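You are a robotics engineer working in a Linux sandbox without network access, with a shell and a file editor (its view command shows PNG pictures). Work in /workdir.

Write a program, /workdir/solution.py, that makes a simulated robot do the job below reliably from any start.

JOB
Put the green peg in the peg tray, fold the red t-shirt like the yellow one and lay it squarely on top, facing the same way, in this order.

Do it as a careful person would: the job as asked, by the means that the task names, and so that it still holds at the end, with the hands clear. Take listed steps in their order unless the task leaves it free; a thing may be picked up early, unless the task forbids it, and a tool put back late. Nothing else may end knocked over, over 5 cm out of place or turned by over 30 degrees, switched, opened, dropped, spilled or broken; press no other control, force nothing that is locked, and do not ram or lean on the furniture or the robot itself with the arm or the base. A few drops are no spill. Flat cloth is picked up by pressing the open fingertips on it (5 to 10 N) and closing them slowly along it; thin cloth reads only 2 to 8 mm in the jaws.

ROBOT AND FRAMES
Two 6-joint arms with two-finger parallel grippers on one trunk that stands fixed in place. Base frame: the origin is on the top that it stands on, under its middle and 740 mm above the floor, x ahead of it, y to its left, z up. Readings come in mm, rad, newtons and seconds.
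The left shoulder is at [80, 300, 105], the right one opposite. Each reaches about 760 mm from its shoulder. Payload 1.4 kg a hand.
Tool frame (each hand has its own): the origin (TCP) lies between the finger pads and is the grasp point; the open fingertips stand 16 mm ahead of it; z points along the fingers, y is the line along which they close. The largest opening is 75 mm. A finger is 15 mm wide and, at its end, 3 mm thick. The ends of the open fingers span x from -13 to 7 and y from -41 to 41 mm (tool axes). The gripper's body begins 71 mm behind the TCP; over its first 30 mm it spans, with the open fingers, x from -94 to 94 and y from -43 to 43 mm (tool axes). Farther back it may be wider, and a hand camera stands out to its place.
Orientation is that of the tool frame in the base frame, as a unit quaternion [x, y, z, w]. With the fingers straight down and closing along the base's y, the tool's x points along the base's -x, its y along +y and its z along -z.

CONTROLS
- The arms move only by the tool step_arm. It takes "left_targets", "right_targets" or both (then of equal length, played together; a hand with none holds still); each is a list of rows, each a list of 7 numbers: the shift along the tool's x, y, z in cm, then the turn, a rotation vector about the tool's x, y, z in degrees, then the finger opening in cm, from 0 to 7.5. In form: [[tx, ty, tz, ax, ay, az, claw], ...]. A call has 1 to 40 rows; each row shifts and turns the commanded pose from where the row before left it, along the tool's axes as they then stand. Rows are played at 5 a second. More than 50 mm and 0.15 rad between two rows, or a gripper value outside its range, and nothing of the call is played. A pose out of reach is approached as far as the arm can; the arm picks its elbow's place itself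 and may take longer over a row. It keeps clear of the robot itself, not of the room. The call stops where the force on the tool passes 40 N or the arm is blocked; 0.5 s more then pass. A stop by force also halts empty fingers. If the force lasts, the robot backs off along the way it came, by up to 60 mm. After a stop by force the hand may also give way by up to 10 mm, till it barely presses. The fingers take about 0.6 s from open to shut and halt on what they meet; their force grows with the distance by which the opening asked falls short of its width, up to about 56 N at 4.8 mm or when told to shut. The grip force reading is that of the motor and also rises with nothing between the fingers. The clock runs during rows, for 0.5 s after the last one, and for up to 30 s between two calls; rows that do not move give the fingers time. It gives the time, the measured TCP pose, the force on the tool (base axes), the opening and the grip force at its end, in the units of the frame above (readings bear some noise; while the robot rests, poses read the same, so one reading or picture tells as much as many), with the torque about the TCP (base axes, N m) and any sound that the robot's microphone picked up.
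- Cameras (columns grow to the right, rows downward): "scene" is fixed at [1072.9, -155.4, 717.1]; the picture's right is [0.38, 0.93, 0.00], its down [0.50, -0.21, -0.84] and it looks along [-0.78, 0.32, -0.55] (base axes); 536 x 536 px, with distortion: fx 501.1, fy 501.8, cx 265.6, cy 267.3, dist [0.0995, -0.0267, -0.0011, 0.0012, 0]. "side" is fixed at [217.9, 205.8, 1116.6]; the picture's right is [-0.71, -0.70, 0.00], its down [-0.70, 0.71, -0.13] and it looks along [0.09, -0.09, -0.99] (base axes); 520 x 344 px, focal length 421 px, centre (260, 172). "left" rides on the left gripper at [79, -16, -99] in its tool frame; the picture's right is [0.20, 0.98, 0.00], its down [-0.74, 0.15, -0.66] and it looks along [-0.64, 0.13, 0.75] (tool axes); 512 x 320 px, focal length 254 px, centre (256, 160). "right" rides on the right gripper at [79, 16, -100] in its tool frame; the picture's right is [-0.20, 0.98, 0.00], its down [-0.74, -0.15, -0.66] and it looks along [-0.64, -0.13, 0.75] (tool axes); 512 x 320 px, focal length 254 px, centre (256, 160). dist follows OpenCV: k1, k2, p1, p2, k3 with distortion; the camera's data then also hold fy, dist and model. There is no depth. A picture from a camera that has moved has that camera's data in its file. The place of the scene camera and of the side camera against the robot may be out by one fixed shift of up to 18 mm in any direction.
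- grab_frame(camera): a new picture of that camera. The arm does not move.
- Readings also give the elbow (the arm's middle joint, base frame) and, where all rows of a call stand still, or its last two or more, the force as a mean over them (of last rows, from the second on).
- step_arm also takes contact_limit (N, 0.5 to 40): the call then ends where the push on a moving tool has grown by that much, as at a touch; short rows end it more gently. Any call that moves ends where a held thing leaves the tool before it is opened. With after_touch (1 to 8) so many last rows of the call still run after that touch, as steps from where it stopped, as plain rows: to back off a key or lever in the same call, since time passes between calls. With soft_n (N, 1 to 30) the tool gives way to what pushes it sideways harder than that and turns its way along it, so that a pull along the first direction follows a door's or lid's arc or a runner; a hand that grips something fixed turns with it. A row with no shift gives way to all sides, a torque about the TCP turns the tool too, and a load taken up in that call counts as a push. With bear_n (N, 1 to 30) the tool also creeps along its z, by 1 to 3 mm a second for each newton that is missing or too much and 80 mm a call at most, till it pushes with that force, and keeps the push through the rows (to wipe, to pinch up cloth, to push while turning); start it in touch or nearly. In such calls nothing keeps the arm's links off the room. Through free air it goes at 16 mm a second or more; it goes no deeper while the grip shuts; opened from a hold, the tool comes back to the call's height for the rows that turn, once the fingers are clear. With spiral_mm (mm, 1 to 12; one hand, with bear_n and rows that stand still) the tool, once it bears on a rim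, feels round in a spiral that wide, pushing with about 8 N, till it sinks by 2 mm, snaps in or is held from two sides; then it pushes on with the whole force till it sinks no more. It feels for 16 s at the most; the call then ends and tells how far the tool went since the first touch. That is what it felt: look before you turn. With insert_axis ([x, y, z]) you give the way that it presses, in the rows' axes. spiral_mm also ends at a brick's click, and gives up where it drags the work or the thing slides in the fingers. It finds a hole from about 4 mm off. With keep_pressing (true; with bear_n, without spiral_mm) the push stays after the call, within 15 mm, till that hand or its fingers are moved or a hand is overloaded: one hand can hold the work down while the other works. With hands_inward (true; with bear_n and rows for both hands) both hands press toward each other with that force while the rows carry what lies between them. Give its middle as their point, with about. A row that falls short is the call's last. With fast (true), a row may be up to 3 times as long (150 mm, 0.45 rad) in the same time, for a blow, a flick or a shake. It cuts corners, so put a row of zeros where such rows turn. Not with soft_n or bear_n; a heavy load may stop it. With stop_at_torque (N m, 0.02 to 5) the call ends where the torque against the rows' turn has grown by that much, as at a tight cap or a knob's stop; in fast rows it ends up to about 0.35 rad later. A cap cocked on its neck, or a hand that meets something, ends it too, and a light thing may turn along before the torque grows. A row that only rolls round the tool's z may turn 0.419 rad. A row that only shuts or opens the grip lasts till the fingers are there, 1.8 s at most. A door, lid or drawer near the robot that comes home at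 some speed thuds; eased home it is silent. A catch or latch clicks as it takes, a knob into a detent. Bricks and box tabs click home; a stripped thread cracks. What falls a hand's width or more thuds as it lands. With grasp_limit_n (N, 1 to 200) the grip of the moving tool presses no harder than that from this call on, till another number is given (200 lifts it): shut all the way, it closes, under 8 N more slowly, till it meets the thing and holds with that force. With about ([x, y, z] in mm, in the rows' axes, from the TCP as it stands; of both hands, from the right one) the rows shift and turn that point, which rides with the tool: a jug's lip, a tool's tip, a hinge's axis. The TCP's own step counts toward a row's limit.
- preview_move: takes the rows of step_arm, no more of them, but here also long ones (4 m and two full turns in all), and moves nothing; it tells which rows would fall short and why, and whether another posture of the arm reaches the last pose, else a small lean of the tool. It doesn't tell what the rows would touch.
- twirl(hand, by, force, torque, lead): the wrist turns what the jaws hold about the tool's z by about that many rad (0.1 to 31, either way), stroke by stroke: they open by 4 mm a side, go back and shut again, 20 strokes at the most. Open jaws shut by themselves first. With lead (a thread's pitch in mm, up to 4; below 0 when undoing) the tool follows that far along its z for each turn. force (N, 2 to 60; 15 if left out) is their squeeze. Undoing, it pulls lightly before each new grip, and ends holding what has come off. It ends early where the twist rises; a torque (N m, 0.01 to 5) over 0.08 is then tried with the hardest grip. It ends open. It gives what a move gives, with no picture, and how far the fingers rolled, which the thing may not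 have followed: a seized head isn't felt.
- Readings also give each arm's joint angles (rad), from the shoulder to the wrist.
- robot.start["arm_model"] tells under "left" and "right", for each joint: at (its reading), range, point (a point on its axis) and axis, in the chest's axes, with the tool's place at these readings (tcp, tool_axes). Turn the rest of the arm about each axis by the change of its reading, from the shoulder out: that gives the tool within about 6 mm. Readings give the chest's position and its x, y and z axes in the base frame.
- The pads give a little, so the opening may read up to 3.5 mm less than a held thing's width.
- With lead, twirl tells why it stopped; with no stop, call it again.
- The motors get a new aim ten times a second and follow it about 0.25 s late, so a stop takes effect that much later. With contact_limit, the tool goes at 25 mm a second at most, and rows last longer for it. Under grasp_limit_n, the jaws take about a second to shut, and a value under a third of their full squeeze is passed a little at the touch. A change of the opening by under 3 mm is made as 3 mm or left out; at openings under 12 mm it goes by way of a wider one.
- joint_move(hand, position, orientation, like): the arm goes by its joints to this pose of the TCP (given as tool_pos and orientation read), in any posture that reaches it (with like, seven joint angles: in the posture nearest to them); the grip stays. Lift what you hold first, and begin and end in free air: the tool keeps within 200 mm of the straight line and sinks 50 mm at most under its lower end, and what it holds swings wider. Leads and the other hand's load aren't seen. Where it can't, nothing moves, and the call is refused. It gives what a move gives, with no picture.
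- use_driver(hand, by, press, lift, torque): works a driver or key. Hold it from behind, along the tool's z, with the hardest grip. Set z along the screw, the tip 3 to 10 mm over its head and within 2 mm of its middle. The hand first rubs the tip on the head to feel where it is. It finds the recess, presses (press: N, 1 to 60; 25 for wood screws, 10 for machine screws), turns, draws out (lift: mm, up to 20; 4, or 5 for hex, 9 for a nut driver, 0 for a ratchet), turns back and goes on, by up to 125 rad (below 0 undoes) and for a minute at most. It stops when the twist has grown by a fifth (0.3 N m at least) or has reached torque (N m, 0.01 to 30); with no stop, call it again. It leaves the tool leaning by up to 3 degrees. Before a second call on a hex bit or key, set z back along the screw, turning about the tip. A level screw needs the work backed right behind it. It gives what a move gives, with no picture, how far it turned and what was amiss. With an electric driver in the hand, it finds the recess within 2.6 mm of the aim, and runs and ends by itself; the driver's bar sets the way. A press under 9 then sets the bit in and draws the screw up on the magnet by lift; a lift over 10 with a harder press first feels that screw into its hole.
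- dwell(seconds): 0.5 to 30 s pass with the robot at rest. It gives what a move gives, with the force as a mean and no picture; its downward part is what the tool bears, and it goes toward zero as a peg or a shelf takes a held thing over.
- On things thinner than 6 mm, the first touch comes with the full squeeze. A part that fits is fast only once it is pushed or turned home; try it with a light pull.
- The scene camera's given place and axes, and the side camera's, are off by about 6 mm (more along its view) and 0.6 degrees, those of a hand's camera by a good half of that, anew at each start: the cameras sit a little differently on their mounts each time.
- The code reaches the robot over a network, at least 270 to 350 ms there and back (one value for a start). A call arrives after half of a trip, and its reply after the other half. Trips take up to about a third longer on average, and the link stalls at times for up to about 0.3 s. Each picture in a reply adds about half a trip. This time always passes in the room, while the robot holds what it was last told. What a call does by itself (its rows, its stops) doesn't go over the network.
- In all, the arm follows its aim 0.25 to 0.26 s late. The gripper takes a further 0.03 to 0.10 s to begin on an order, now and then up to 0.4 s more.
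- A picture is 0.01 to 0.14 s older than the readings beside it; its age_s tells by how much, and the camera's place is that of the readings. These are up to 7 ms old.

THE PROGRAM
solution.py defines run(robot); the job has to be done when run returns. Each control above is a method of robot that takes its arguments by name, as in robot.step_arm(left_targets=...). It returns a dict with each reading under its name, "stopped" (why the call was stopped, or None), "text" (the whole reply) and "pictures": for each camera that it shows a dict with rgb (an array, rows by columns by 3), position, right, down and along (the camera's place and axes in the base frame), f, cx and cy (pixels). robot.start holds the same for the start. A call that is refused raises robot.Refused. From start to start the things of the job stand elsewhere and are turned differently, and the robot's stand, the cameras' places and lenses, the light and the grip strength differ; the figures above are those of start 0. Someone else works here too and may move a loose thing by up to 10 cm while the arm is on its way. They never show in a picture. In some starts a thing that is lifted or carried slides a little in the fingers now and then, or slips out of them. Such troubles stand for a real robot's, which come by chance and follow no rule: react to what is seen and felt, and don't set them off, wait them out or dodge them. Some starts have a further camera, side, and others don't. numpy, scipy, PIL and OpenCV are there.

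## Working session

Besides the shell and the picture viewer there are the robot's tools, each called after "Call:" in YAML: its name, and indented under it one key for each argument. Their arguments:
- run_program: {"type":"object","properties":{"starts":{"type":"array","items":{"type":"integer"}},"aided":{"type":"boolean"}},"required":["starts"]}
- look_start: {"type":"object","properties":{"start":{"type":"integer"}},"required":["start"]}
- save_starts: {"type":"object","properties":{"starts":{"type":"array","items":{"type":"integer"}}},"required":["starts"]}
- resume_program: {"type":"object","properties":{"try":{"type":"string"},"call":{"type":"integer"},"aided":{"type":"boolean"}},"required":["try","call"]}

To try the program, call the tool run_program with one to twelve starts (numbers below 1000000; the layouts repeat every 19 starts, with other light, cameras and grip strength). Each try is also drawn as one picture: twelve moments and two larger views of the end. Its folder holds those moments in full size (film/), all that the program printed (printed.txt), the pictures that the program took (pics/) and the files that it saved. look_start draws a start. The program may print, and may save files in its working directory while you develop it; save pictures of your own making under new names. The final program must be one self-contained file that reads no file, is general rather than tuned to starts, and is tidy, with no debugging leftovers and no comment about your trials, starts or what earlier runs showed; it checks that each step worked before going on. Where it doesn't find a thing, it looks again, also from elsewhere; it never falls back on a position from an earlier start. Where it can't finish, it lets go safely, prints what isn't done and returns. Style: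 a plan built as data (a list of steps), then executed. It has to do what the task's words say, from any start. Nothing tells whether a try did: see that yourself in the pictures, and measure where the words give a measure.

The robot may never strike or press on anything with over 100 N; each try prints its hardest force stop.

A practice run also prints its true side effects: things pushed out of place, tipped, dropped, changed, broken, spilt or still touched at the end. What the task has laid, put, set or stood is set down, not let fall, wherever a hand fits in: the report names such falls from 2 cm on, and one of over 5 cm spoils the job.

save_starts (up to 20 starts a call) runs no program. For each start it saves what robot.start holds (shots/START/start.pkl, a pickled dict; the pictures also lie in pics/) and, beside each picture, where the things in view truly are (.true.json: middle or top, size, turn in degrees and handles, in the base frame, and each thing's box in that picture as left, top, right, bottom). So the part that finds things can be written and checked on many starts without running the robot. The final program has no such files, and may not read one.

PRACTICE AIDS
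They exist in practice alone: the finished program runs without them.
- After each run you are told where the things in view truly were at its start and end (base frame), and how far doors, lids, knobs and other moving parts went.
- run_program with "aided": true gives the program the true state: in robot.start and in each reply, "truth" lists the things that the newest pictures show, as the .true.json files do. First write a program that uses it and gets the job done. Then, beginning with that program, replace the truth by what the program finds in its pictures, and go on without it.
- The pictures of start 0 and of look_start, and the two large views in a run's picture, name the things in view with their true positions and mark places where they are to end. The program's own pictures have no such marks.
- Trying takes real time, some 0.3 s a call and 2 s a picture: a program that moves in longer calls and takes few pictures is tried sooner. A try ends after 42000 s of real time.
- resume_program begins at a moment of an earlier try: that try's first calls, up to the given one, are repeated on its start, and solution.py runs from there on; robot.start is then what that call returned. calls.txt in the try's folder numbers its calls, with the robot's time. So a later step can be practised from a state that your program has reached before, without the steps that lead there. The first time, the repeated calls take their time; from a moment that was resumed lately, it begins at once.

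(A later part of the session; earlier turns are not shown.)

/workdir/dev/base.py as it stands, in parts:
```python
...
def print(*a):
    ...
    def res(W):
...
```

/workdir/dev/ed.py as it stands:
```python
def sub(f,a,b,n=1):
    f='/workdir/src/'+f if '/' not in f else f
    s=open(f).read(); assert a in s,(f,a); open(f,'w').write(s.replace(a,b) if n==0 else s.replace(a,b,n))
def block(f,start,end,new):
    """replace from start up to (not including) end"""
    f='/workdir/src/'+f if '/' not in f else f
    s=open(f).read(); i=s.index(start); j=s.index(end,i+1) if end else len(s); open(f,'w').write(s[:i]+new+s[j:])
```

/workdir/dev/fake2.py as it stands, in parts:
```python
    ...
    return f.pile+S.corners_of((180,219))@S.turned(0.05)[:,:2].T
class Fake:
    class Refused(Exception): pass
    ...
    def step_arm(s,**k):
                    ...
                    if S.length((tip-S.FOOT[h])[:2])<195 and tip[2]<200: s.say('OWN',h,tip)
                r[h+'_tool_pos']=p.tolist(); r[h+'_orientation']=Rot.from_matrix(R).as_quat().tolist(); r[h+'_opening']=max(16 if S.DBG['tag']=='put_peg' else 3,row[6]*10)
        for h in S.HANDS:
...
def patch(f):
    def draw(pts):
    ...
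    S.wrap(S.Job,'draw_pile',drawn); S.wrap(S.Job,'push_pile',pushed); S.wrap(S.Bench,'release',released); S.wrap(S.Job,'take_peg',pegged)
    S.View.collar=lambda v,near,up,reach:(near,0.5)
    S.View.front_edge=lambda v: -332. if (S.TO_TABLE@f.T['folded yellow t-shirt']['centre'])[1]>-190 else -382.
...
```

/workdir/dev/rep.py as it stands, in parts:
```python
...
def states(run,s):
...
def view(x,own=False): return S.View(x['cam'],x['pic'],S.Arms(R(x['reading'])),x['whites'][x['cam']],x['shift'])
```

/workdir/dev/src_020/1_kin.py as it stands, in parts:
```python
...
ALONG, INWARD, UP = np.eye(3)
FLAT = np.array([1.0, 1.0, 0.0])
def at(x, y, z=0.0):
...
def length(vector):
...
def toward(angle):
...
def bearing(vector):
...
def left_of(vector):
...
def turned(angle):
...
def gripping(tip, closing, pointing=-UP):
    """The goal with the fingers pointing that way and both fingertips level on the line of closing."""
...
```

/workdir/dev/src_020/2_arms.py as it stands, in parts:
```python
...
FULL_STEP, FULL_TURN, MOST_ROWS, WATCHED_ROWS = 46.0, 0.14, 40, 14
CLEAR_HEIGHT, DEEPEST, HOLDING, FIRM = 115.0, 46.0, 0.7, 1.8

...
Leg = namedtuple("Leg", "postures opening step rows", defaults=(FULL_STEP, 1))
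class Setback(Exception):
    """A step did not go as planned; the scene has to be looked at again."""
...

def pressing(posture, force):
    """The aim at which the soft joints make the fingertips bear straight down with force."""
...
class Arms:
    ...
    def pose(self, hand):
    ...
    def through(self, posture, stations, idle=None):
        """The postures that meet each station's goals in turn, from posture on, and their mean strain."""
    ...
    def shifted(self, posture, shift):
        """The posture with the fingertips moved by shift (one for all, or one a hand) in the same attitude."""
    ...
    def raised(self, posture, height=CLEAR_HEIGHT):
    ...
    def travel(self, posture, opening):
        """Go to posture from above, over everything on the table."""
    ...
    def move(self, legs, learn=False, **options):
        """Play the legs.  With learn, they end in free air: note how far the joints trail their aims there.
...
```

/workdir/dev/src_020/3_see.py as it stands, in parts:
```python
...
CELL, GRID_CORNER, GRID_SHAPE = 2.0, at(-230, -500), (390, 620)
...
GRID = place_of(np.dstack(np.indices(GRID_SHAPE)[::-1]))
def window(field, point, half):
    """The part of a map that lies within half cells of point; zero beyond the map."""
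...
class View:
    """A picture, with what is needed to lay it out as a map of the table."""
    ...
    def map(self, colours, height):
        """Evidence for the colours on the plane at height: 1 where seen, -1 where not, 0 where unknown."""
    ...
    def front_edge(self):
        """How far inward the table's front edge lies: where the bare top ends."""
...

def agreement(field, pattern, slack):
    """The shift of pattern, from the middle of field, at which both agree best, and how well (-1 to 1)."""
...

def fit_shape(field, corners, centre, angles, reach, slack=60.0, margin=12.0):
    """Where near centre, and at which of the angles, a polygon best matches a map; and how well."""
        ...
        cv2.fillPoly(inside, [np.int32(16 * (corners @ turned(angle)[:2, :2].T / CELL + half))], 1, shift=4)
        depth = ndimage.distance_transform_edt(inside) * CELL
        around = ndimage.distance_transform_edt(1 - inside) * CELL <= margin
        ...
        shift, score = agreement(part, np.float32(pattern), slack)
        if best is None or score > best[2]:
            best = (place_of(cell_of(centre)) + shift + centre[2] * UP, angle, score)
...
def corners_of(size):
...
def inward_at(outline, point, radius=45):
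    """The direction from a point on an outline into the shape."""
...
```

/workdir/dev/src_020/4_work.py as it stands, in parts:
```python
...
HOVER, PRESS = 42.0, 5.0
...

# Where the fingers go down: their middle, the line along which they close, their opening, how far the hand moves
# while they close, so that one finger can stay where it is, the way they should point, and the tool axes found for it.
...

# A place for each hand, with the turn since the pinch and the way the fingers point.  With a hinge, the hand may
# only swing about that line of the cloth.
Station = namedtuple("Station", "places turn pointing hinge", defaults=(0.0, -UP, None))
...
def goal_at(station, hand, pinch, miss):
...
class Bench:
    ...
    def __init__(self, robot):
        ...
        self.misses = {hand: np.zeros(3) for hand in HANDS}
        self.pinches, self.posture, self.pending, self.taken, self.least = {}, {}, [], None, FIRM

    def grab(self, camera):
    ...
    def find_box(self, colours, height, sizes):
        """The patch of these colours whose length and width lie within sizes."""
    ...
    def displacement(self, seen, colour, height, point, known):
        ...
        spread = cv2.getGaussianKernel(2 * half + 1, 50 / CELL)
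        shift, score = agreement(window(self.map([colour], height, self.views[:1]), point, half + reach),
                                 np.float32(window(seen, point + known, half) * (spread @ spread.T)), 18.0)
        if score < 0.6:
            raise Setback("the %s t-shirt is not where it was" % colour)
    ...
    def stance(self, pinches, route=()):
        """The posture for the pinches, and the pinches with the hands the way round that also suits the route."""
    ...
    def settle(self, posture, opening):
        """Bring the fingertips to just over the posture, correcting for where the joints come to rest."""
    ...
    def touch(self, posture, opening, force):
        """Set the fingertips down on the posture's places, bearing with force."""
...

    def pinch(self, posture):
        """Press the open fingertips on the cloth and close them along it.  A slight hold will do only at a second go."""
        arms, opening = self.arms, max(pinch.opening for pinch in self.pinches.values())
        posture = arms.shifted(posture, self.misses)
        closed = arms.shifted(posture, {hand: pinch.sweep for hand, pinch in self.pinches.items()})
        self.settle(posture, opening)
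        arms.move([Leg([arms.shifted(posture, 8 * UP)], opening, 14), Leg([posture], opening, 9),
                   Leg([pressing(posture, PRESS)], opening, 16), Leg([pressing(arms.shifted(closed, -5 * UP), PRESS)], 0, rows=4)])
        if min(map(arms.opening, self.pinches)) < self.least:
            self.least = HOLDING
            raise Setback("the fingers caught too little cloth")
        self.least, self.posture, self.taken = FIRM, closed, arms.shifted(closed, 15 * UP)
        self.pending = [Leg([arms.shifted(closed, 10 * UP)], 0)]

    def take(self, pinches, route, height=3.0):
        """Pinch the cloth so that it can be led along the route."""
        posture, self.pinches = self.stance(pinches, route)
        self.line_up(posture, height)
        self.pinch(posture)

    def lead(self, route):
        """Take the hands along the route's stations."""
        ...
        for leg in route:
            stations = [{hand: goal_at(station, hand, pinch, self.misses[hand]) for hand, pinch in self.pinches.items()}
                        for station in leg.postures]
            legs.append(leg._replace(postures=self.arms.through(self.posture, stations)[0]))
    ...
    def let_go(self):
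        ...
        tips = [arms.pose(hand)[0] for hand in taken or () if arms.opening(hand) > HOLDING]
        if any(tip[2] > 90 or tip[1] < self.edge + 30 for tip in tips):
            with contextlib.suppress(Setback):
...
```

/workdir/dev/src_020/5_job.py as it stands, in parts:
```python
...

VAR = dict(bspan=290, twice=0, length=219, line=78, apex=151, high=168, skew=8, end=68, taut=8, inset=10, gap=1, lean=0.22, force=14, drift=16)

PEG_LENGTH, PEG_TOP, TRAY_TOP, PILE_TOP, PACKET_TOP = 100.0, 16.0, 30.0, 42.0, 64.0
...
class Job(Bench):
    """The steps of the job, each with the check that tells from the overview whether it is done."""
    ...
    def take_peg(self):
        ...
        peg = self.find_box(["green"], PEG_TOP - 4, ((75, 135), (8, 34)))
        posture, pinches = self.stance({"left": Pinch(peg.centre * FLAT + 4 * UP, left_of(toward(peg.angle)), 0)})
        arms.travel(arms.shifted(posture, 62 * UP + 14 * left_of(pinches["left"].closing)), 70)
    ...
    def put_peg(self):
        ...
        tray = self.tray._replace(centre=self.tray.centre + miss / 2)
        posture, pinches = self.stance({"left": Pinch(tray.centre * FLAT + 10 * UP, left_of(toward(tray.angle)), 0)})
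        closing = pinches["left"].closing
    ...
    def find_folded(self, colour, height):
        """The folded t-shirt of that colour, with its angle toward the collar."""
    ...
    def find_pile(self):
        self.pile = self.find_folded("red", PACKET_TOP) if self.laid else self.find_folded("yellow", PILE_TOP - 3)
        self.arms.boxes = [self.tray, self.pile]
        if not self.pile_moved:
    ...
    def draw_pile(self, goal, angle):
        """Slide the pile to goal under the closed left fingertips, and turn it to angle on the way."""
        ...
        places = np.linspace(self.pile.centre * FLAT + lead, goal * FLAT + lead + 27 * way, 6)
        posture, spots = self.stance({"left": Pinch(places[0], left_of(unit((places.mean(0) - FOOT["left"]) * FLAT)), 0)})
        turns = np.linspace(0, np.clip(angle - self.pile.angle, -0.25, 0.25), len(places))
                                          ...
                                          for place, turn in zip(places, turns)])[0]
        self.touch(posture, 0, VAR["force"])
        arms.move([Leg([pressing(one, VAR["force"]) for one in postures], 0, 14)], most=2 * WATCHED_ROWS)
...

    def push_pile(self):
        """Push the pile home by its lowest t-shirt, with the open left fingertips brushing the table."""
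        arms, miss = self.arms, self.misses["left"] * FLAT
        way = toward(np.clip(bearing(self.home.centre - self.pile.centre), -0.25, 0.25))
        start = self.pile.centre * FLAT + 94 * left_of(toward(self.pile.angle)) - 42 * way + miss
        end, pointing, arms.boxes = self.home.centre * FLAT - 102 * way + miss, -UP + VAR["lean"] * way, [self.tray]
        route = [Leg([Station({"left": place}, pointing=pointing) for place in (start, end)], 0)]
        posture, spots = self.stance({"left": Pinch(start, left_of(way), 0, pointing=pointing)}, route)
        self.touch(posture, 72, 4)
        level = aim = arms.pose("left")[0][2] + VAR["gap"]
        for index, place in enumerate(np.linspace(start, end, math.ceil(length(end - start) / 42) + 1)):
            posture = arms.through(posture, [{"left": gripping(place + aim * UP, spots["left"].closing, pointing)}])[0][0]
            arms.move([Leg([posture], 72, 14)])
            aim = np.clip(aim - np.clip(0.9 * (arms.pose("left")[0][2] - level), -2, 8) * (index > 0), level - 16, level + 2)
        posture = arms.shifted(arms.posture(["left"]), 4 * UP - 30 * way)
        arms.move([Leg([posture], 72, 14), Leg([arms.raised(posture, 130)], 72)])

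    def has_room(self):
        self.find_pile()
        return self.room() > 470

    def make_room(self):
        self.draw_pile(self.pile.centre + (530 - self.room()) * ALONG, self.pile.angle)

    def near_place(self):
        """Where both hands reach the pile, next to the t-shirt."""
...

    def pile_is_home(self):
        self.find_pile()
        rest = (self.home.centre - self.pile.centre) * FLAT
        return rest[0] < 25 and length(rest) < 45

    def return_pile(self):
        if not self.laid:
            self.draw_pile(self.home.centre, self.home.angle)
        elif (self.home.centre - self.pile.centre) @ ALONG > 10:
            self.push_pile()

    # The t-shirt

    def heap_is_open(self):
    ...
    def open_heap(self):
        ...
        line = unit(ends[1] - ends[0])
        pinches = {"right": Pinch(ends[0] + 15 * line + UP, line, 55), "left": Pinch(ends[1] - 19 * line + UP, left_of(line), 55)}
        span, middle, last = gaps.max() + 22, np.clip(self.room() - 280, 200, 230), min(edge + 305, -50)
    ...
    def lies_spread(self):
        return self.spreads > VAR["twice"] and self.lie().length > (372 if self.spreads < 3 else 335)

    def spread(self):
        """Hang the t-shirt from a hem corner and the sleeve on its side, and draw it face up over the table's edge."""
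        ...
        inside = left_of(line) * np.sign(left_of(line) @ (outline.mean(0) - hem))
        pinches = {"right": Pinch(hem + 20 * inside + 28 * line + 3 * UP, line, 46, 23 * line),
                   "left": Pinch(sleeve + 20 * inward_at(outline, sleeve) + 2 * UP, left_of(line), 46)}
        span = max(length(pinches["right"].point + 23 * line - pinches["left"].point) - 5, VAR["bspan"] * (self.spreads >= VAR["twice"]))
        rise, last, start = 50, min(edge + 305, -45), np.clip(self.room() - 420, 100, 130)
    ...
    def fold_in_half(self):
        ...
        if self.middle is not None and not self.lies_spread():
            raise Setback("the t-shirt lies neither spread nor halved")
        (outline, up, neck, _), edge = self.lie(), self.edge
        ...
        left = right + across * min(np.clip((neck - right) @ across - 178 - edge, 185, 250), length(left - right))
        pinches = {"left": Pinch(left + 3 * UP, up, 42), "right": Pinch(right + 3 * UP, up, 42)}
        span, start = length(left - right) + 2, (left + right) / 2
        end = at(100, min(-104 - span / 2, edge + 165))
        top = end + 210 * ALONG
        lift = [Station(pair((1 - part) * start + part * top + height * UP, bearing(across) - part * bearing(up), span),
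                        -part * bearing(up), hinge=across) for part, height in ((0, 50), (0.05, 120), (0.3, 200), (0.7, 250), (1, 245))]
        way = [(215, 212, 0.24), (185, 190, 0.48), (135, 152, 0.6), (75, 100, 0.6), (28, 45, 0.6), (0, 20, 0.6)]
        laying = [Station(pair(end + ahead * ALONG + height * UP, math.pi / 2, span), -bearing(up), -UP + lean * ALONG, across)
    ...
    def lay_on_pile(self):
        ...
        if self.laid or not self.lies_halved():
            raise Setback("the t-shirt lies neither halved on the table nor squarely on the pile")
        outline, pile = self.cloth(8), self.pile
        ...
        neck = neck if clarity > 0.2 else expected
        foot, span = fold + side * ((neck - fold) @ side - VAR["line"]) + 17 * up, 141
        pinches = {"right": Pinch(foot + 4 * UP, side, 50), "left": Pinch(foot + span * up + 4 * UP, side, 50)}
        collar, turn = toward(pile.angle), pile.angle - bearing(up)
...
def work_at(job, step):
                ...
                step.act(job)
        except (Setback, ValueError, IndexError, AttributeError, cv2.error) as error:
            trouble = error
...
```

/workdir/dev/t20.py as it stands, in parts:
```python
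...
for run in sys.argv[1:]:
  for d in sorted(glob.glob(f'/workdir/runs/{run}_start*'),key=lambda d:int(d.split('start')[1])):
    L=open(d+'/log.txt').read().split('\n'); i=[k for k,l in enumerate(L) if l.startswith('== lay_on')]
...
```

View /workdir/dev/o.png

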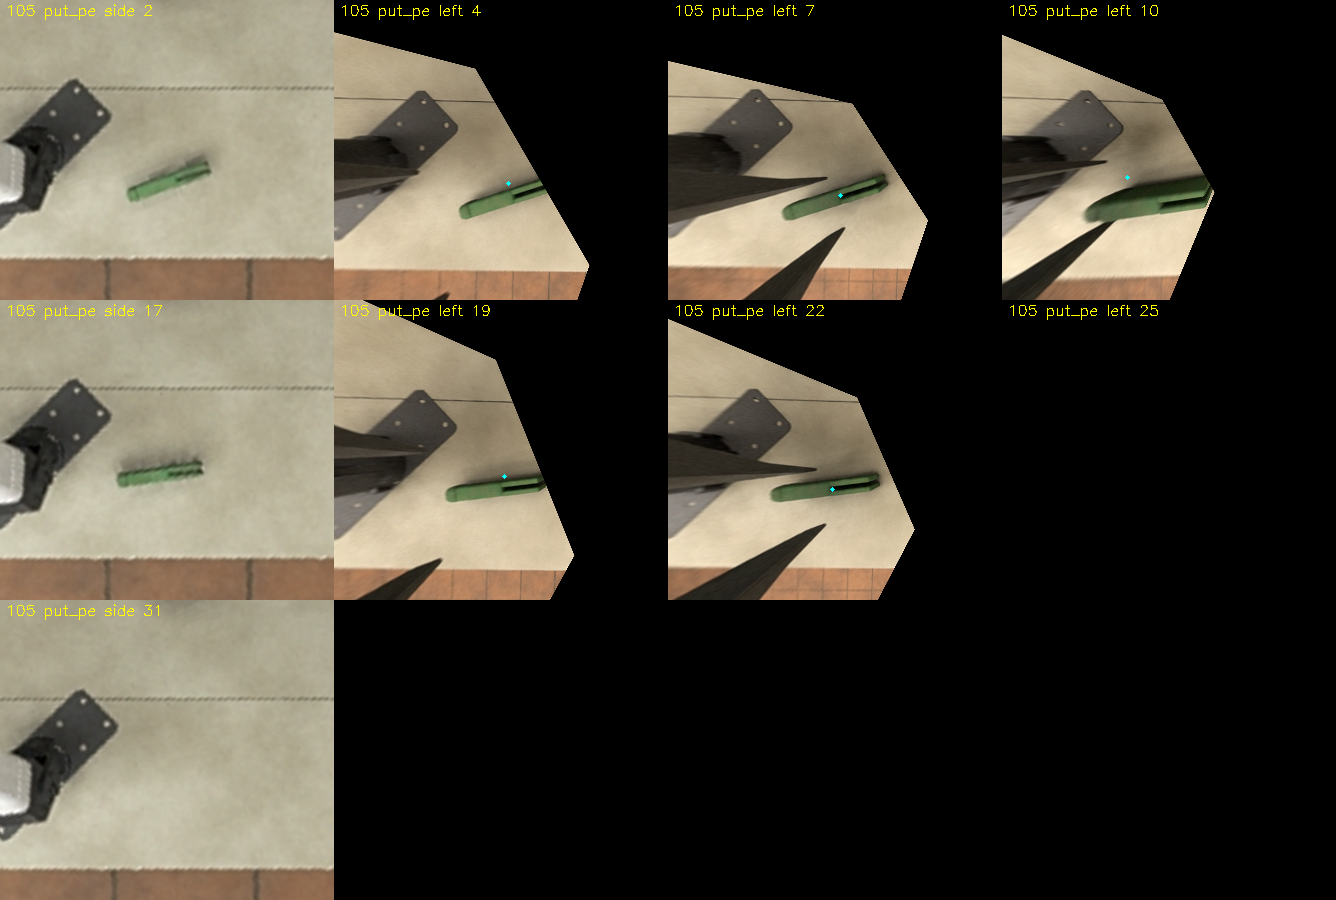

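```bash
cd /workdir; cat > /tmp/e.py <<'EOF'
import sys; sys.path.insert(0,'/workdir/dev')
from ed import *
# --- vision: balanced shape score
block('3_see.py','def agreement(','def fit_shape(','''def agreement(field, pattern):
    """How well pattern agrees with field (-1 to 1), for each shift from the middle of field."""
    pattern = np.float32(pattern)
    overlap = cv2.matchTemplate(np.abs(field), np.abs(pattern), cv2.TM_CCORR)
    return cv2.matchTemplate(field, pattern, cv2.TM_CCORR) / (overlap + 0.05 * np.abs(pattern).sum() + 1e-6)


def peak(scores, slack):
    """The shift with the best score, and that score; shifts beyond slack count for less."""
    shifts = CELL * (np.dstack(np.indices(scores.shape)[::-1]) - len(scores) // 2)
    best = np.unravel_index((scores - 0.02 * (shifts ** 2).sum(2) / slack ** 2).argmax(), scores.shape)
    return at(*shifts[best]), float(scores[best])


''')
block('3_see.py','        depth = ndimage.distance_transform_edt(inside)','        if best is None or score','''        within = inside * np.where(ndimage.distance_transform_edt(inside) * CELL <= margin, 1.0, 0.15)
        around = (inside - 1.0) * (ndimage.distance_transform_edt(1 - inside) * CELL <= margin)
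        shift, score = peak((agreement(part, within) + agreement(part, around)) / 2, slack)
''')
block('4_work.py','        shift, score = agreement(window(self.map([colour]','        if score < 0.6:','''        shift, score = peak(agreement(window(self.map([colour], height, self.views[:1]), point, half + reach),
                                      window(seen, point + known, half) * (spread @ spread.T)), 18.0)
''')
# --- re-pinch
block('4_work.py','# Where the fingers go down','# A place for each hand','''# Where the fingers go down: their middle, the line along which they close, their opening, the step to a fuller hold,
# the least thickness that counts as one, how far the hand moves while they close, so that one finger can stay where
# it is, the way they should point, and the tool axes found for it.
Pinch = namedtuple("Pinch", "point closing opening deeper least sweep pointing axes",
                   defaults=(0, np.zeros(3), 1.8, np.zeros(3), -UP, None))

''')
sub('2_arms.py','CLEAR_HEIGHT, DEEPEST, HOLDING, FIRM = 115.0, 46.0, 0.7, 1.8','CLEAR_HEIGHT, DEEPEST, HOLDING = 115.0, 46.0, 0.7')
sub('2_arms.py','''def pressing(''','''class Stuck(Setback):
    """Another go at the step would not help."""


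def pressing(''')
sub('4_work.py','self.pinches, self.posture, self.pending, self.taken, self.least = {}, {}, [], None, FIRM','self.pinches, self.deeper, self.posture, self.pending, self.taken = {}, {}, {}, [], None')
block('4_work.py','    def pinch(self, posture):','    def take(self','''    def pinch(self, posture):
        """Press the open fingertips on the cloth and close them along it.  A slight hold is undone and taken deeper."""
        arms, opening = self.arms, max(pinch.opening for pinch in self.pinches.values())
        self.deeper = {hand: np.zeros(3) for hand in posture}
        for goes_left in (2, 1, 0):
            spot = arms.shifted(posture, {hand: self.misses[hand] + self.deeper[hand] for hand in posture})
            closed = arms.shifted(spot, {hand: pinch.sweep for hand, pinch in self.pinches.items()})
            self.settle(spot, opening)
            arms.move([Leg([arms.shifted(spot, 8 * UP)], opening, 14), Leg([spot], opening, 9),
                       Leg([pressing(spot, PRESS)], opening, 16), Leg([pressing(arms.shifted(closed, -5 * UP), PRESS)], 0, rows=4)])
            slight = [hand for hand, pinch in self.pinches.items() if arms.opening(hand) < pinch.least]
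            if not slight or not goes_left:
                break
            arms.move([Leg([pressing(spot, PRESS)], opening, rows=4), Leg([arms.shifted(spot, 18 * UP)], opening, 16)])
            self.deeper.update({hand: self.deeper[hand] + self.pinches[hand].deeper for hand in slight})
        if min(map(arms.opening, self.pinches)) < HOLDING:
            raise Setback("the fingers caught no cloth")
        self.posture, self.taken = closed, arms.shifted(closed, 15 * UP)
        self.pending = [Leg([arms.shifted(closed, 10 * UP)], 0)]

''')
sub('4_work.py','''            stations = [{hand: goal_at(station, hand, pinch, self.misses[hand]) for hand, pinch in self.pinches.items()}
                        for station in leg.postures]''','''            stations = [{hand: goal_at(station, hand, pinch, self.misses[hand] + turned(station.turn) @ self.deeper[hand])
                         for hand, pinch in self.pinches.items()} for station in leg.postures]''')
sub('4_work.py','tip[2] > 90 or','tip[2] > 50 or')
# --- job
J='5_job.py'
sub(J,'VAR = dict(bspan=290, twice=0, length=219, line=78, apex=151, high=168, skew=8, end=68, taut=8, inset=10, gap=1, lean=0.22, force=14, drift=16)',
      'VAR = dict(length=219, line=78, apex=151, high=168, skew=8, end=68, taut=8, inset=18, drift=25, half=2.9, lay=(3.2, 4.3))')
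sub(J,'VAR["force"]','14',0); sub(J,'self.spreads > VAR["twice"] and','self.spreads > 0 and'); sub(J,' VAR["bspan"] * (self.spreads >= VAR["twice"]))',' 290)')
sub(J,'left_of(toward(peg.angle)), 0)})','left_of(toward(peg.angle)))})'); sub(J,'left_of(toward(tray.angle)), 0)})','left_of(toward(tray.angle)))})'); sub(J,'FOOT["left"]) * FLAT)), 0)})','FOOT["left"]) * FLAT)))})')
sub(J,'''        self.pile = self.find_folded("red", PACKET_TOP) if self.laid else self.find_folded("yellow", PILE_TOP - 3)
''','''        seen = self.find_folded("red", PACKET_TOP) if self.laid else self.find_folded("yellow", PILE_TOP - 3)
        if not self.laid or length((seen.centre - self.pile.centre) * FLAT) > 35:
            self.pile = seen
''')
block(J,'    def push_pile(self):','    def has_room','''    def push_pile(self):
        """Push the pile home by the middle of its lowest t-shirt, with the open left fingertips brushing the table."""
        arms, pile, miss = self.arms, self.pile, self.misses["left"] * FLAT
        way = toward(np.clip(bearing(self.home.centre - pile.centre), -0.25, 0.25))
        rear = pile.centre * FLAT + 94 * left_of(toward(pile.angle)) + miss
        ends = np.array([rear - 42 * way, self.home.centre * FLAT - 102 * way + miss])
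        pointing, arms.boxes = 0.22 * way - UP, [self.tray]
        route = [Leg([Station({"left": place}, pointing=pointing) for place in ends], 0)]
        posture, spots = self.stance({"left": Pinch(ends[0], left_of(way), pointing=pointing)}, route)
        arms.travel(arms.shifted(posture, 45 * UP), 0)
        flank = (GRID[self.grab("left").map(["yellow", "blue"], 15) > 0] - rear) @ turned(pile.angle)
        flank = flank[(np.abs(flank[:, :2]) < (170, 45)).all(1), 0]
        if len(flank) < 200:
            raise Setback("the pile is not where it was")
        aside = np.clip(np.percentile(flank, (2, 98)).mean(), -25, 25) * toward(pile.angle)
        self.touch(arms.shifted(posture, aside), 72, 4)
        level = aim = arms.pose("left")[0][2] + 1
        for index, place in enumerate(np.linspace(*ends + aside, math.ceil(length(ends[1] - ends[0]) / 42) + 1)):
            posture = arms.through(posture, [{"left": gripping(place + aim * UP, spots["left"].closing, pointing)}])[0][0]
            arms.move([Leg([posture], 72, 14)])
            aim = np.clip(aim - np.clip(0.9 * (arms.pose("left")[0][2] - level), -2, 8) * (index > 0), level - 16, level + 2)
        posture = arms.shifted(arms.posture(["left"]), 4 * UP - 30 * way)
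        arms.move([Leg([posture], 72, 14), Leg([arms.raised(posture, 130)], 72)])

''')
block(J,'    def pile_is_home(self):','    # The t-shirt','''    def pile_is_home(self):
        self.find_pile()
        return length((self.home.centre - self.pile.centre) * FLAT) < 42

    def return_pile(self):
        if not self.laid:
            self.draw_pile(self.home.centre, self.home.angle)
        elif (self.home.centre - self.pile.centre) @ ALONG > 30:
            self.push_pile()
        else:
            raise Stuck("it stands to one side of its place")

''')
sub(J,'''        pinches = {"right": Pinch(ends[0] + 15 * line + UP, line, 55), "left": Pinch(ends[1] - 19 * line + UP, left_of(line), 55)}''',
'''        pinches = {"right": Pinch(ends[0] + 15 * line + UP, line, 55, 10 * line),
                   "left": Pinch(ends[1] - 19 * line + UP, left_of(line), 55, -10 * line)}''')
sub(J,'''3 * UP, line, 46, 23 * line),
                   "left": Pinch(sleeve + 20 * inward_at(outline, sleeve) + 2 * UP, left_of(line), 46)}''','''3 * UP, line, 46, 8 * inside, sweep=23 * line),
                   "left": Pinch(sleeve + 20 * inward_at(outline, sleeve) + 2 * UP, left_of(line), 46, 8 * inward_at(outline, sleeve))}''')
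sub(J,'raise Setback("the t-shirt lies neither spread nor halved")','raise Stuck("the t-shirt lies neither spread nor halved")')
sub(J,'''        pinches = {"left": Pinch(left + 3 * UP, up, 42), "right": Pinch(right + 3 * UP, up, 42)}''','''        pinches = {"left": Pinch(left + 3 * UP, up, 42, -8 * across, VAR["half"]),
                   "right": Pinch(right + 3 * UP, up, 42, 8 * across, VAR["half"])}''')
sub(J,'top = end + 210 * ALONG','top = end + 260 * ALONG'); sub(J,'(0.7, 250), (1, 245))','(0.7, 255), (1, 252))'); sub(J,'[(215, 212, 0.24),','[(228, 222, 0.24),')
sub(J,'''            raise Setback("the t-shirt lies neither halved on the table nor squarely on the pile")''','''            raise Stuck("the t-shirt lies neither halved on the table nor squarely on the pile")''')
sub(J,'''- VAR["line"]) + 17 * up, 141
        pinches = {"right": Pinch(foot + 4 * UP, side, 50), "left": Pinch(foot + span * up + 4 * UP, side, 50)}''','''- VAR["line"]) + 22 * up, 133
        pinches = {"right": Pinch(foot + 4 * UP, side, 50, 8 * up, VAR["lay"][0]),
                   "left": Pinch(foot + span * up + 4 * UP, side, 50, -15 * up, VAR["lay"][1])}''')
sub(J,'''        except (Setback, ValueError''','''        except Stuck as reason:
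            return reason
        except (Setback, ValueError''')
EOF
python3 /tmp/e.py && src/mk.sh src/dbg.py dev/r20.py && cat dev/vt.py | head -30; grep -n "def " dev/chk1.py; head -c 1500 dev/chk1.py
```

```text
"""check detection on saved starts"""
import sys,pickle,glob,json,importlib.util,numpy as np,cv2,math,time
sys.path.insert(0,'/workdir/dev')
from col import truth,STARTS
from mont import mont
def loadsol():
    spec=importlib.util.spec_from_file_location('sol','/workdir/solution.py'); S=importlib.util.module_from_spec(spec); spec.loader.exec_module(S); return S
S=loadsol()
class R:
    def __init__(s,d): s.start=d
COL={'red':(0,0,255),'brown':(0,80,140),'yellow':(0,255,255),'green':(0,255,0),'blue':(255,0,0)}
def paint(v,z=10):
    px=v.pixels(S.GRID+z*S.UP); im=cv2.remap(v.picture['rgb'][:,:,::-1].copy(),px,None,cv2.INTER_LINEAR)
    known=v.sample(z)[1]; im[known==0]//=3
    for c in COL:
        m=np.uint8(v.map([c],z)>0); cs=cv2.findContours(m,cv2.RETR_LIST,cv2.CHAIN_APPROX_NONE)[0]; cv2.drawContours(im,[k for k in cs if len(k)>6],-1,COL[c],1)
    return im
if __name__=='__main__':
    cam=sys.argv[1]; ims=[]
    for s in map(int,sys.argv[2:]):
        d=pickle.load(open(f'/workdir/shots/{s}/start.pkl','rb')); a=S.Arms(R(d)); v=S.View(cam,d['pictures'][cam],a)
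        im=paint(v); e=v.front_edge(); r=int(S.cell_of(S.at(0,e))[1]); im[r,::4]=255; im=im[::-1].copy()
        cv2.putText(im,f'{s} {e:.0f}',(5,20),0,0.7,(0,255,255),2); ims.append(im[30:,50:650])
    cv2.imwrite('/workdir/dev/o.png',mont(ims,3))
import sys,glob,numpy as np,cv2
sys.path.insert(0,'dev')
from show import *
ims=[]
for d in sorted(glob.glob('runs/009_start*'),key=lambda d:int(d.split('start')[1])):
    for tag,got,T in snaps(d):
        if tag in sys.argv[1].split(','):
            c=load(got['left']); im=c['rgb'][:,:,::-1].copy()
            for name in ('green peg','peg tray','blue peg','folded yellow t-shirt'):
                t=T[name]; a=np.radians(t['yaw']); e=np.array([np.cos(a),np.sin(a),0]); n=np.array([-e[1],e[0],0]); o=np.array(t['centre'])+[0,0,t['size'][2]/2]
                P=np.array([o+i*e*t['size'][0]/2+j*n*t['size'][1]/2 for i,j in ((1,1),(1,-1),(-1,-1),(-1,1))])
                uv=project(c,P)
                if np.isfinite(uv).all() and np.abs(uv).max()<3000: cv2.polylines(im,[uv.round().astype(np.int32)],True,(255,255,0),1)
            cv2.putText(im,d.split('start')[1],(5,20),0,0.7,(0,255,255),2); ims.append(im)
cv2.imwrite('dev/o.png',mont(ims,3))
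```

```bash
cd /workdir; cat dev/src_020/[0-9]_*.py > /tmp/old.py; cat > dev/t21.py <<'EOF'
"""old against new shape fit on the pictures of runs"""
import sys,re; sys.path.insert(0,'/workdir/dev')
from rep import *
import importlib.util
spec=importlib.util.spec_from_file_location('old','/tmp/old.py'); O=importlib.util.module_from_spec(spec); spec.loader.exec_module(O)
for run in sys.argv[1:]:
  for d in sorted(glob.glob(f'/workdir/runs/{run}_start*'),key=lambda d:int(d.split('start')[1])):
    s=d.split('start')[1]; st=[x for x in states(run,s) if x['tag']=='put_peg']; line=s+' '
    for x in st:
        if x['cam']=='side':
            v=view(x); out=[]
            for M in (O,S):
                j=M.Job.__new__(M.Job); j.views=[v]; j.edge=v.front_edge(); r=[]
                for f in (lambda:j.find_box(["green"],12,((75,135),(8,34))),lambda:j.find_box(M.TRAY_COLOURS,30,((125,185),(65,115))),lambda:j.find_folded('yellow',39)):
                    try: r.append(f())
                    except M.Setback: r.append(None)
                out.append(r)
            line+='S'+str([None if a is None or b is None else (round(S.length(a.centre-b.centre)),round(math.degrees(a.angle-b.angle))) for a,b in zip(*out)]).replace(' ','')+' '
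            peg,tray=out[1][:2]; edge=j.edge
        elif x['cam']=='left' and peg is not None:
            v=view(x); held=x['reading']['left_opening']<25
            if x['reading']['left_opening']<5: continue
            box=tray if held else peg._replace(size=(100,18)); cols=('brown','blue') if held else ['green']; res=[]
            j.edge=edge; f=j.map(cols,box.centre[2],[v])
            for M in (O,S): res.append(M.fit_shape(f,M.corners_of(box.size),box.centre,box.angle+np.radians(np.arange(-12,13,2)),50,25))
            line+='%s(%d,%d %.2f>%.2f) '%('T' if held else 'P',S.length(res[0][0]-res[1][0]),round(math.degrees(res[0][1]-res[1][1])),res[0][2],res[1][2])
            if not held: peg=peg._replace(centre=res[1][0],angle=res[1][1])
    print(line)
EOF
python3 dev/t21.py 018 020
```

```text
76 S[(0,0),(0,0),(0,0)] P(0,0 0.83>0.81) P(0,0 0.84>0.82) T(0,0 0.58>0.62) S[(0,0),(2,2),(0,0)] 
77 S[(0,0),(0,0),(0,0)] P(0,0 0.86>0.83) P(0,0 0.83>0.81) T(0,0 0.74>0.74) S[(0,0),(0,0),(0,0)] 
78 S[(0,0),(0,0),(0,0)] P(0,0 0.86>0.86) P(0,0 0.84>0.82) T(0,0 0.59>0.61) S[(0,0),(0,0),(0,0)] 
79 S[(0,0),(0,0),(0,0)] P(0,0 0.85>0.83) P(0,0 0.84>0.82) T(0,0 0.58>0.60) S[(0,0),(0,0),(0,0)] 
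80 S[(0,0),(0,0),(0,0)] P(0,0 0.85>0.84) P(0,0 0.87>0.86) T(0,0 0.73>0.73) S[(0,0),(0,0),(0,0)] 
84 S[(0,0),(0,0),(0,0)] P(0,0 0.88>0.87) P(0,0 0.87>0.87) T(2,4 0.64>0.64) S[(0,0),(0,0),(0,0)] 
88 S[(0,0),(0,0),(0,0)] P(0,0 0.82>0.80) P(2,-4 0.81>0.79) T(0,0 0.71>0.71) S[(0,0),(0,-1),(0,0)] 
89 S[(0,0),(0,0),(0,0)] P(0,0 0.82>0.79) P(0,0 0.82>0.80) T(0,0 0.70>0.70) S[(0,0),(0,0),(0,0)] 
90 S[(2,0),(0,0),(0,0)] P(0,0 0.84>0.83) P(0,0 0.84>0.84) T(0,0 0.63>0.66) S[(0,0),(0,0),(0,0)] 
91 S[(0,0),(0,0),(0,0)] P(0,0 0.85>0.84) P(0,0 0.84>0.84) T(0,0 0.76>0.76) S[(0,0),(0,0),(0,0)] 
92 S[(0,0),(0,0),(0,0)] P(0,0 0.87>0.85) P(0,0 0.86>0.84) T(0,0 0.76>0.76) S[(0,0),(0,0),(0,0)] 
93 S[(0,0),(0,0),(0,-1)] P(0,0 0.87>0.87) P(0,0 0.87>0.88) T(0,0 0.79>0.79) S[(0,0),(0,0),(0,-1)] 
95 S[(0,0),(0,0),(0,0)] P(0,0 0.84>0.81) P(57,-8 0.82>0.78) T(0,0 0.56>0.58) S[(0,0),(0,0),(0,0)] 
97 S[(0,0),(0,0),(3,1)] P(0,0 0.86>0.85) P(0,0 0.87>0.86) P(98,20 0.68>0.63) S[(0,0),(0,0),(3,1)] P(0,0 0.83>0.81) P(0,0 0.85>0.85) T(0,0 0.57>0.60) S[(0,0),(0,0),(0,0)] 
98 S[(0,0),(0,0),(0,0)] P(0,0 0.87>0.85) P(0,0 0.86>0.83) T(0,0 0.55>0.57) S[(0,0),(0,0),(0,0)] 
100 S[(0,0),(0,0),(0,0)] P(0,0 0.85>0.82) P(0,0 0.85>0.82) T(0,0 0.74>0.75) S[(0,0),(0,0),(0,0)] 
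101 S[(0,0),(0,0),(0,0)] P(0,0 0.87>0.85) P(0,0 0.85>0.84) T(2,0 0.62>0.65) S[(0,0),(0,0),(0,0)] 
102 S[(0,0),(0,0),None] S[(0,0),(0,0),None] P(0,0 0.81>0.78) P(0,0 0.82>0.79) T(0,0 0.73>0.75) S[(0,0),(0,0),None] S[(0,0),(0,0),None] 
103 S[(0,0),(0,0),None] S[(0,0),(0,0),None] P(0,0 0.85>0.81) P(0,0 0.85>0.82) T(0,0 0.60>0.62) S[(0,0),(0,0),None] S[(0,0),(0,0),None] 
104 S[(0,0),(0,0),(0,0)] P(0,0 0.83>0.83) P(0,0 0.79>0.77) P(0,0 0.89>0.89) T(0,0 0.58>0.61) S[(0,0),(0,0),(0,0)] 
105 S[(0,0),(0,0),(0,0)] P(0,0 0.88>0.89) P(46,-4 0.82>0.83) P(37,10 0.52>0.49) S[(0,0),(0,0),(0,0)] P(4,0 0.81>0.83) P(0,0 0.81>0.83) T(0,0 0.64>0.66) S[(0,0),(0,0),(0,0)] 
106 S[(0,0),(0,0),None] S[(0,0),(0,0),None] P(2,0 0.84>0.82) P(0,0 0.82>0.78) T(0,0 0.78>0.78) S[(0,0),(0,0),None] S[(0,0),(0,0),None] 
109 S[(0,0),(0,0),(0,0)] P(0,0 0.84>0.86) P(0,0 0.82>0.83) T(2,2 0.63>0.65) S[(0,0),(0,0),(3,-1)] 
113 S[(0,0),(0,0),(0,0)] P(0,0 0.89>0.88) P(0,0 0.90>0.90) T(0,0 0.71>0.71) S[(0,0),(0,0),(0,0)] 
```

```bash
cd /workdir; python3 - <<'EOF'
import sys; sys.path.insert(0,'/workdir/dev')
from ed import *
f='/workdir/dev/fake2.py'
sub(f,"max(16 if S.DBG['tag']=='put_peg' else 3,row[6]*10)","max(16 if S.DBG['tag']=='put_peg' else THICK[h],row[6]*10)")
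sub(f,"class Fake:","THICK=dict(left=3 if '-thin' in sys.argv else 5,right=3 if '-thin2' in sys.argv else 5)\nclass Fake:")
sub(f,"    S.View.collar=","    vm=S.View.map\n    S.View.map=lambda v,c,h: draw(f.pile+S.corners_of((186,226))) if c==['yellow','blue'] else vm(v,c,h)\n    S.View.collar=")
EOF
python3 dev/fake2.py 0 3 5 10 17 | cut -c1-200 | grep -v "done?\|   pile \|hinge\|collar\|lie \|there\|RELEASE"; echo THIN; python3 dev/fake2.py -thin -thin2 0 3 5 | cut -c1-200 | grep -v "done?\|   pile \|collar\|lie \|there"
```

```text
Done.
start 0 cpu 4.7 clock 184.2
   STANCE spread right [ 453.7 -262.     3. ] tilt 39 off 2 slant -0.1
   STANCE lay_on_pile right [ 108.  -318.4    4. ] tilt 32 off 0 slant -0.1
   SETBACK Traceback (most recent call last):
  File "/workdir/solution.py", line 1275, in inner
    try: r = f(job)
  File "/workdir/solution.py", line 999, in return_pile
    self.push_pile()
    ~~~~~~~~~~~~~~^^
  File "/workdir/solution.py", line 1229, in outer
    r = inner(self, *a, **k); return r
  File "/workdir/solution.py", line 959, in push_pile
    flank = (GRID[self.grab("left").map(["yellow", "blue"], 15) > 0] - rear) @ turned(pile.angle)
  File "/workdir/dev/fake2.py", line 80, in <lambda>
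    S.View.map=lambda v,c,h: draw(f.pile+S.corners_of((186,226))) if c==['yellow','blue'] else vm(v,c,h)
ValueError: operands could not be broadcast together with shapes (3,) (4,2)

Done.
start 3 cpu 4.5 clock 184.5
   STANCE spread right [ 453.8 -261.9    3. ] tilt 39 off 2 slant -0.1
   STANCE spread left [371.1 -44.7   2. ] tilt 37 off 31 slant 0.1
   STANCE fetch_pile left [ 728.  -184.5   42. ] tilt 34 off 1 slant 0.0
   SETBACK Traceback (most recent call last):
  File "/workdir/solution.py", line 1275, in inner
    try: r = f(job)
  File "/workdir/solution.py", line 999, in return_pile
    self.push_pile()
    ~~~~~~~~~~~~~~^^
  File "/workdir/solution.py", line 1229, in outer
    r = inner(self, *a, **k); return r
  File "/workdir/solution.py", line 959, in push_pile
    flank = (GRID[self.grab("left").map(["yellow", "blue"], 15) > 0] - rear) @ turned(pile.angle)
  File "/workdir/dev/fake2.py", line 80, in <lambda>
    S.View.map=lambda v,c,h: draw(f.pile+S.corners_of((186,226))) if c==['yellow','blue'] else vm(v,c,h)
ValueError: operands could not be broadcast together with shapes (3,) (4,2)

Done.
start 5 cpu 4.5 clock 187.3
   STANCE spread right [ 443.8 -261.8    3. ] tilt 37 off 2 slant -0.1
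WARN lay_on_pile CLOSE 64 24 row,ballL,ballR [4, 3, 3] of 11 [array([ 368.3, -106. ,  143.7]), array([ 369.1, -247.6,  141. ])]
   SETBACK Traceback (most recent call last):
  File "/workdir/solution.py", line 1275, in inner
    try: r = f(job)
  File "/workdir/solution.py", line 999, in return_pile
    self.push_pile()
    ~~~~~~~~~~~~~~^^
  File "/workdir/solution.py", line 1229, in outer
    r = inner(self, *a, **k); return r
  File "/workdir/solution.py", line 959, in push_pile
    flank = (GRID[self.grab("left").map(["yellow", "blue"], 15) > 0] - rear) @ turned(pile.angle)
  File "/workdir/dev/fake2.py", line 80, in <lambda>
    S.View.map=lambda v,c,h: draw(f.pile+S.corners_of((186,226))) if c==['yellow','blue'] else vm(v,c,h)
ValueError: operands could not be broadcast together with shapes (3,) (4,2)

Done.
start 10 cpu 4.9 clock 212.8
   STANCE put_peg left [  -8. -286.    4.] tilt 17 off 11 slant 1.6
   STANCE spread right [ 453.7 -262.     3. ] tilt 39 off 2 slant -0.1
   STANCE lay_on_pile right [ 108.  -319.1    4. ] tilt 37 off 0 slant -0.1
   SETBACK Traceback (most recent call last):
  File "/workdir/solution.py", line 1275, in inner
    try: r = f(job)
  File "/workdir/solution.py", line 999, in return_pile
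    self.push_pile()
    ~~~~~~~~~~~~~~^^
  File "/workdir/solution.py", line 1229, in outer
    r = inner(self, *a, **k); return r
  File "/workdir/solution.py", line 959, in push_pile
    flank = (GRID[self.grab("left").map(["yellow", "blue"], 15) > 0] - rear) @ turned(pile.angle)
  File "/workdir/dev/fake2.py", line 80, in <lambda>
    S.View.map=lambda v,c,h: draw(f.pile+S.corners_of((186,226))) if c==['yellow','blue'] else vm(v,c,h)
ValueError: operands could not be broadcast together with shapes (3,) (4,2)

Done.
start 17 cpu 5.0 clock 201.4
WARN open_heap OWN right [  24.  -252.8  113. ]
   STANCE spread right [ 453.7 -262.     3. ] tilt 39 off 2 slant -0.1
   STANCE lay_on_pile right [ 108.  -319.1    4. ] tilt 37 off 0 slant -0.1
   SETBACK Traceback (most recent call last):
  File "/workdir/solution.py", line 1275, in inner
    try: r = f(job)
  File "/workdir/solution.py", line 999, in return_pile
    self.push_pile()
    ~~~~~~~~~~~~~~^^
  File "/workdir/solution.py", line 1229, in outer
    r = inner(self, *a, **k); return r
  File "/workdir/solution.py", line 959, in push_pile
    flank = (GRID[self.grab("left").map(["yellow", "blue"], 15) > 0] - rear) @ turned(pile.angle)
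  File "/workdir/dev/fake2.py", line 80, in <lambda>
    S.View.map=lambda v,c,h: draw(f.pile+S.corners_of((186,226))) if c==['yellow','blue'] else vm(v,c,h)
ValueError: operands could not be broadcast together with shapes (3,) (4,2)

THIN
Done.
start 0 cpu 4.9 clock 199.9
   STANCE spread right [ 453.7 -262.     3. ] tilt 39 off 2 slant -0.1
   hinge off/tilt [(0, 0), (24, 27), (19, 22), (8, 23), (0, 30)]
   hinge off/tilt [(0, 1), (23, 27), (15, 24), (7, 24), (1, 30)]
   hinge off/tilt [(0, 1), (0, 1), (11, 16), (20, 29), (18, 29)]
   hinge off/tilt [(16, 24), (12, 29), (9, 28), (2, 26), (1, 30), (3, 18)]
   hinge off/tilt [(4, 15)]
   hinge off/tilt [(5, 14)]
   hinge off/tilt [(3, 17), (7, 12)]
   hinge off/tilt [(7, 24), (29, 49), (30, 60), (40, 37), (52, 25), (43, 19), (20, 6), (19, 8)]
   hinge off/tilt [(6, 29), (7, 43), (6, 53), (6, 30), (3, 22), (5, 20), (6, 19), (7, 18)]
   STANCE lay_on_pile right [ 108.  -318.4    4. ] tilt 32 off 0 slant -0.1
   hinge off/tilt [(1, 25), (4, 28), (16, 37), (21, 44), (7, 46), (3, 54), (6, 43), (9, 30), (13, 26), (16, 23), (15, 23), (6, 19), (7, 18), (5, 19), (7, 18), (7, 18)]
   hinge off/tilt [(4, 31), (4, 31), (4, 33)]
WARN lay_on_pile CLOSE 74 16 row,ballL,ballR [3, 3, 3] of 12 [array([ 214. , -321.6,   39.7]), array([ 124.1, -316.9,   28.6])]
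   hinge off/tilt [(27, 50), (12, 49), (8, 54)]
WARN lay_on_pile CLOSE 75 17 row,ballL,ballR [5, 3, 3] of 10 [array([ 305.9, -227.1,  313.4]), array([ 219.6, -277.1,  281.6])]
   hinge off/tilt [(9, 43), (6, 28), (6, 27), (4, 27), (4, 28)]
   hinge off/tilt [(6, 40), (5, 27), (10, 25), (14, 21), (5, 21)]
   RELEASE {'left': [72.0, 22.0, 74.0], 'right': [70.0, -77.0, 71.0]} [3, 3]
   hinge off/tilt [(6, 20)]
   hinge off/tilt [(6, 19)]
   hinge off/tilt [(7, 18), (7, 18)]
   SETBACK Traceback (most recent call last):
  File "/workdir/solution.py", line 1275, in inner
    try: r = f(job)
  File "/workdir/solution.py", line 999, in return_pile
    self.push_pile()
    ~~~~~~~~~~~~~~^^
  File "/workdir/solution.py", line 1229, in outer
    r = inner(self, *a, **k); return r
  File "/workdir/solution.py", line 959, in push_pile
    flank = (GRID[self.grab("left").map(["yellow", "blue"], 15) > 0] - rear) @ turned(pile.angle)
  File "/workdir/dev/fake2.py", line 80, in <lambda>
    S.View.map=lambda v,c,h: draw(f.pile+S.corners_of((186,226))) if c==['yellow','blue'] else vm(v,c,h)
ValueError: operands could not be broadcast together with shapes (3,) (4,2)

Done.
start 3 cpu 5.0 clock 200.9
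   STANCE spread right [ 453.8 -261.9    3. ] tilt 39 off 2 slant -0.1
   STANCE spread left [371.1 -44.7   2. ] tilt 37 off 31 slant 0.1
   hinge off/tilt [(3, 9), (11, 27), (8, 24), (0, 31), (0, 32)]
   hinge off/tilt [(1, 15), (8, 27), (6, 24), (0, 32), (0, 33)]
   hinge off/tilt [(0, 15), (1, 14), (1, 15), (8, 26), (7, 26)]
   hinge off/tilt [(1, 23), (0, 28), (0, 33), (0, 34), (0, 34), (4, 21)]
   hinge off/tilt [(5, 16)]
   hinge off/tilt [(7, 12)]
   hinge off/tilt [(6, 16), (4, 20)]
   STANCE fetch_pile left [ 728.  -184.5   42. ] tilt 34 off 1 slant 0.0
   hinge off/tilt [(5, 22), (19, 45), (31, 56), (38, 39), (56, 34), (42, 21), (18, 8), (17, 10)]
   hinge off/tilt [(2, 28), (27, 44), (7, 47), (9, 28), (14, 23), (7, 23), (5, 23), (7, 20)]
   hinge off/tilt [(1, 27), (2, 28), (7, 38), (56, 45), (4, 46), (5, 48), (8, 40), (11, 29), (16, 26), (18, 23), (6, 22), (6, 22), (8, 20), (6, 21), (7, 20), (7, 20)]
   hinge off/tilt [(3, 34), (4, 32), (4, 33)]
   hinge off/tilt [(13, 45), (6, 45), (28, 44)]
WARN lay_on_pile CLOSE 70 13 row,ballL,ballR [5, 3, 3] of 8 [array([ 473.8, -150.4,  361.6]), array([ 462.1, -242.4,  356.6])]
   hinge off/tilt [(21, 37), (1, 28), (3, 28), (4, 30), (5, 30)]
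   hinge off/tilt [(8, 29), (9, 29), (11, 27), (15, 24), (6, 23)]
   RELEASE {'left': [72.0, 22.0, 73.0], 'right': [70.0, -77.0, 70.0]} [3, 3]
   hinge off/tilt [(6, 22)]
   hinge off/tilt [(7, 21)]
   hinge off/tilt [(7, 20), (7, 20)]
   SETBACK Traceback (most recent call last):
  File "/workdir/solution.py", line 1275, in inner
    try: r = f(job)
  File "/workdir/solution.py", line 999, in return_pile
    self.push_pile()
    ~~~~~~~~~~~~~~^^
  File "/workdir/solution.py", line 1229, in outer
    r = inner(self, *a, **k); return r
  File "/workdir/solution.py", line 959, in push_pile
    flank = (GRID[self.grab("left").map(["yellow", "blue"], 15) > 0] - rear) @ turned(pile.angle)
  File "/workdir/dev/fake2.py", line 80, in <lambda>
    S.View.map=lambda v,c,h: draw(f.pile+S.corners_of((186,226))) if c==['yellow','blue'] else vm(v,c,h)
ValueError: operands could not be broadcast together with shapes (3,) (4,2)

Done.
start 5 cpu 5.0 clock 203.7
   STANCE spread right [ 443.8 -261.8    3. ] tilt 37 off 2 slant -0.1
   hinge off/tilt [(1, 12), (10, 26), (3, 24), (0, 31), (0, 32)]
   hinge off/tilt [(2, 8), (17, 27), (11, 22), (3, 28), (2, 31)]
   hinge off/tilt [(1, 12), (1, 12), (2, 15), (9, 24), (9, 26)]
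   hinge off/tilt [(6, 22), (0, 27), (0, 32), (0, 33), (0, 33), (4, 20)]
   hinge off/tilt [(5, 14)]
   hinge off/tilt [(8, 10)]
   hinge off/tilt [(6, 14), (3, 19)]
   hinge off/tilt [(5, 22), (19, 45), (31, 56), (38, 39), (56, 34), (42, 21), (18, 8), (17, 10)]
   hinge off/tilt [(2, 28), (27, 44), (7, 47), (9, 28), (14, 23), (7, 23), (5, 23), (7, 20)]
   hinge off/tilt [(1, 27), (2, 28), (7, 38), (56, 45), (4, 46), (5, 48), (8, 40), (11, 29), (16, 26), (18, 23), (6, 22), (6, 22), (8, 20), (6, 21), (7, 20), (7, 20)]
   hinge off/tilt [(3, 34), (4, 32), (4, 33)]
   hinge off/tilt [(13, 45), (6, 45), (28, 44)]
WARN lay_on_pile CLOSE 70 13 row,ballL,ballR [5, 3, 3] of 8 [array([ 473.1, -150.8,  361.5]), array([ 462.1, -244.3,  356.6])]
   hinge off/tilt [(21, 37), (1, 28), (3, 28), (4, 30), (5, 30)]
   hinge off/tilt [(8, 29), (9, 29), (11, 27), (15, 24), (6, 23)]
   RELEASE {'left': [71.0, 22.0, 73.0], 'right': [69.0, -80.0, 70.0]} [3, 3]
   hinge off/tilt [(6, 22)]
   hinge off/tilt [(7, 21)]
   hinge off/tilt [(7, 20), (7, 20)]
   SETBACK Traceback (most recent call last):
  File "/workdir/solution.py", line 1275, in inner
    try: r = f(job)
  File "/workdir/solution.py", line 999, in return_pile
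    self.push_pile()
    ~~~~~~~~~~~~~~^^
  File "/workdir/solution.py", line 1229, in outer
    r = inner(self, *a, **k); return r
  File "/workdir/solution.py", line 959, in push_pile
    flank = (GRID[self.grab("left").map(["yellow", "blue"], 15) > 0] - rear) @ turned(pile.angle)
  File "/workdir/dev/fake2.py", line 80, in <lambda>
    S.View.map=lambda v,c,h: draw(f.pile+S.corners_of((186,226))) if c==['yellow','blue'] else vm(v,c,h)
ValueError: operands could not be broadcast together with shapes (3,) (4,2)
```

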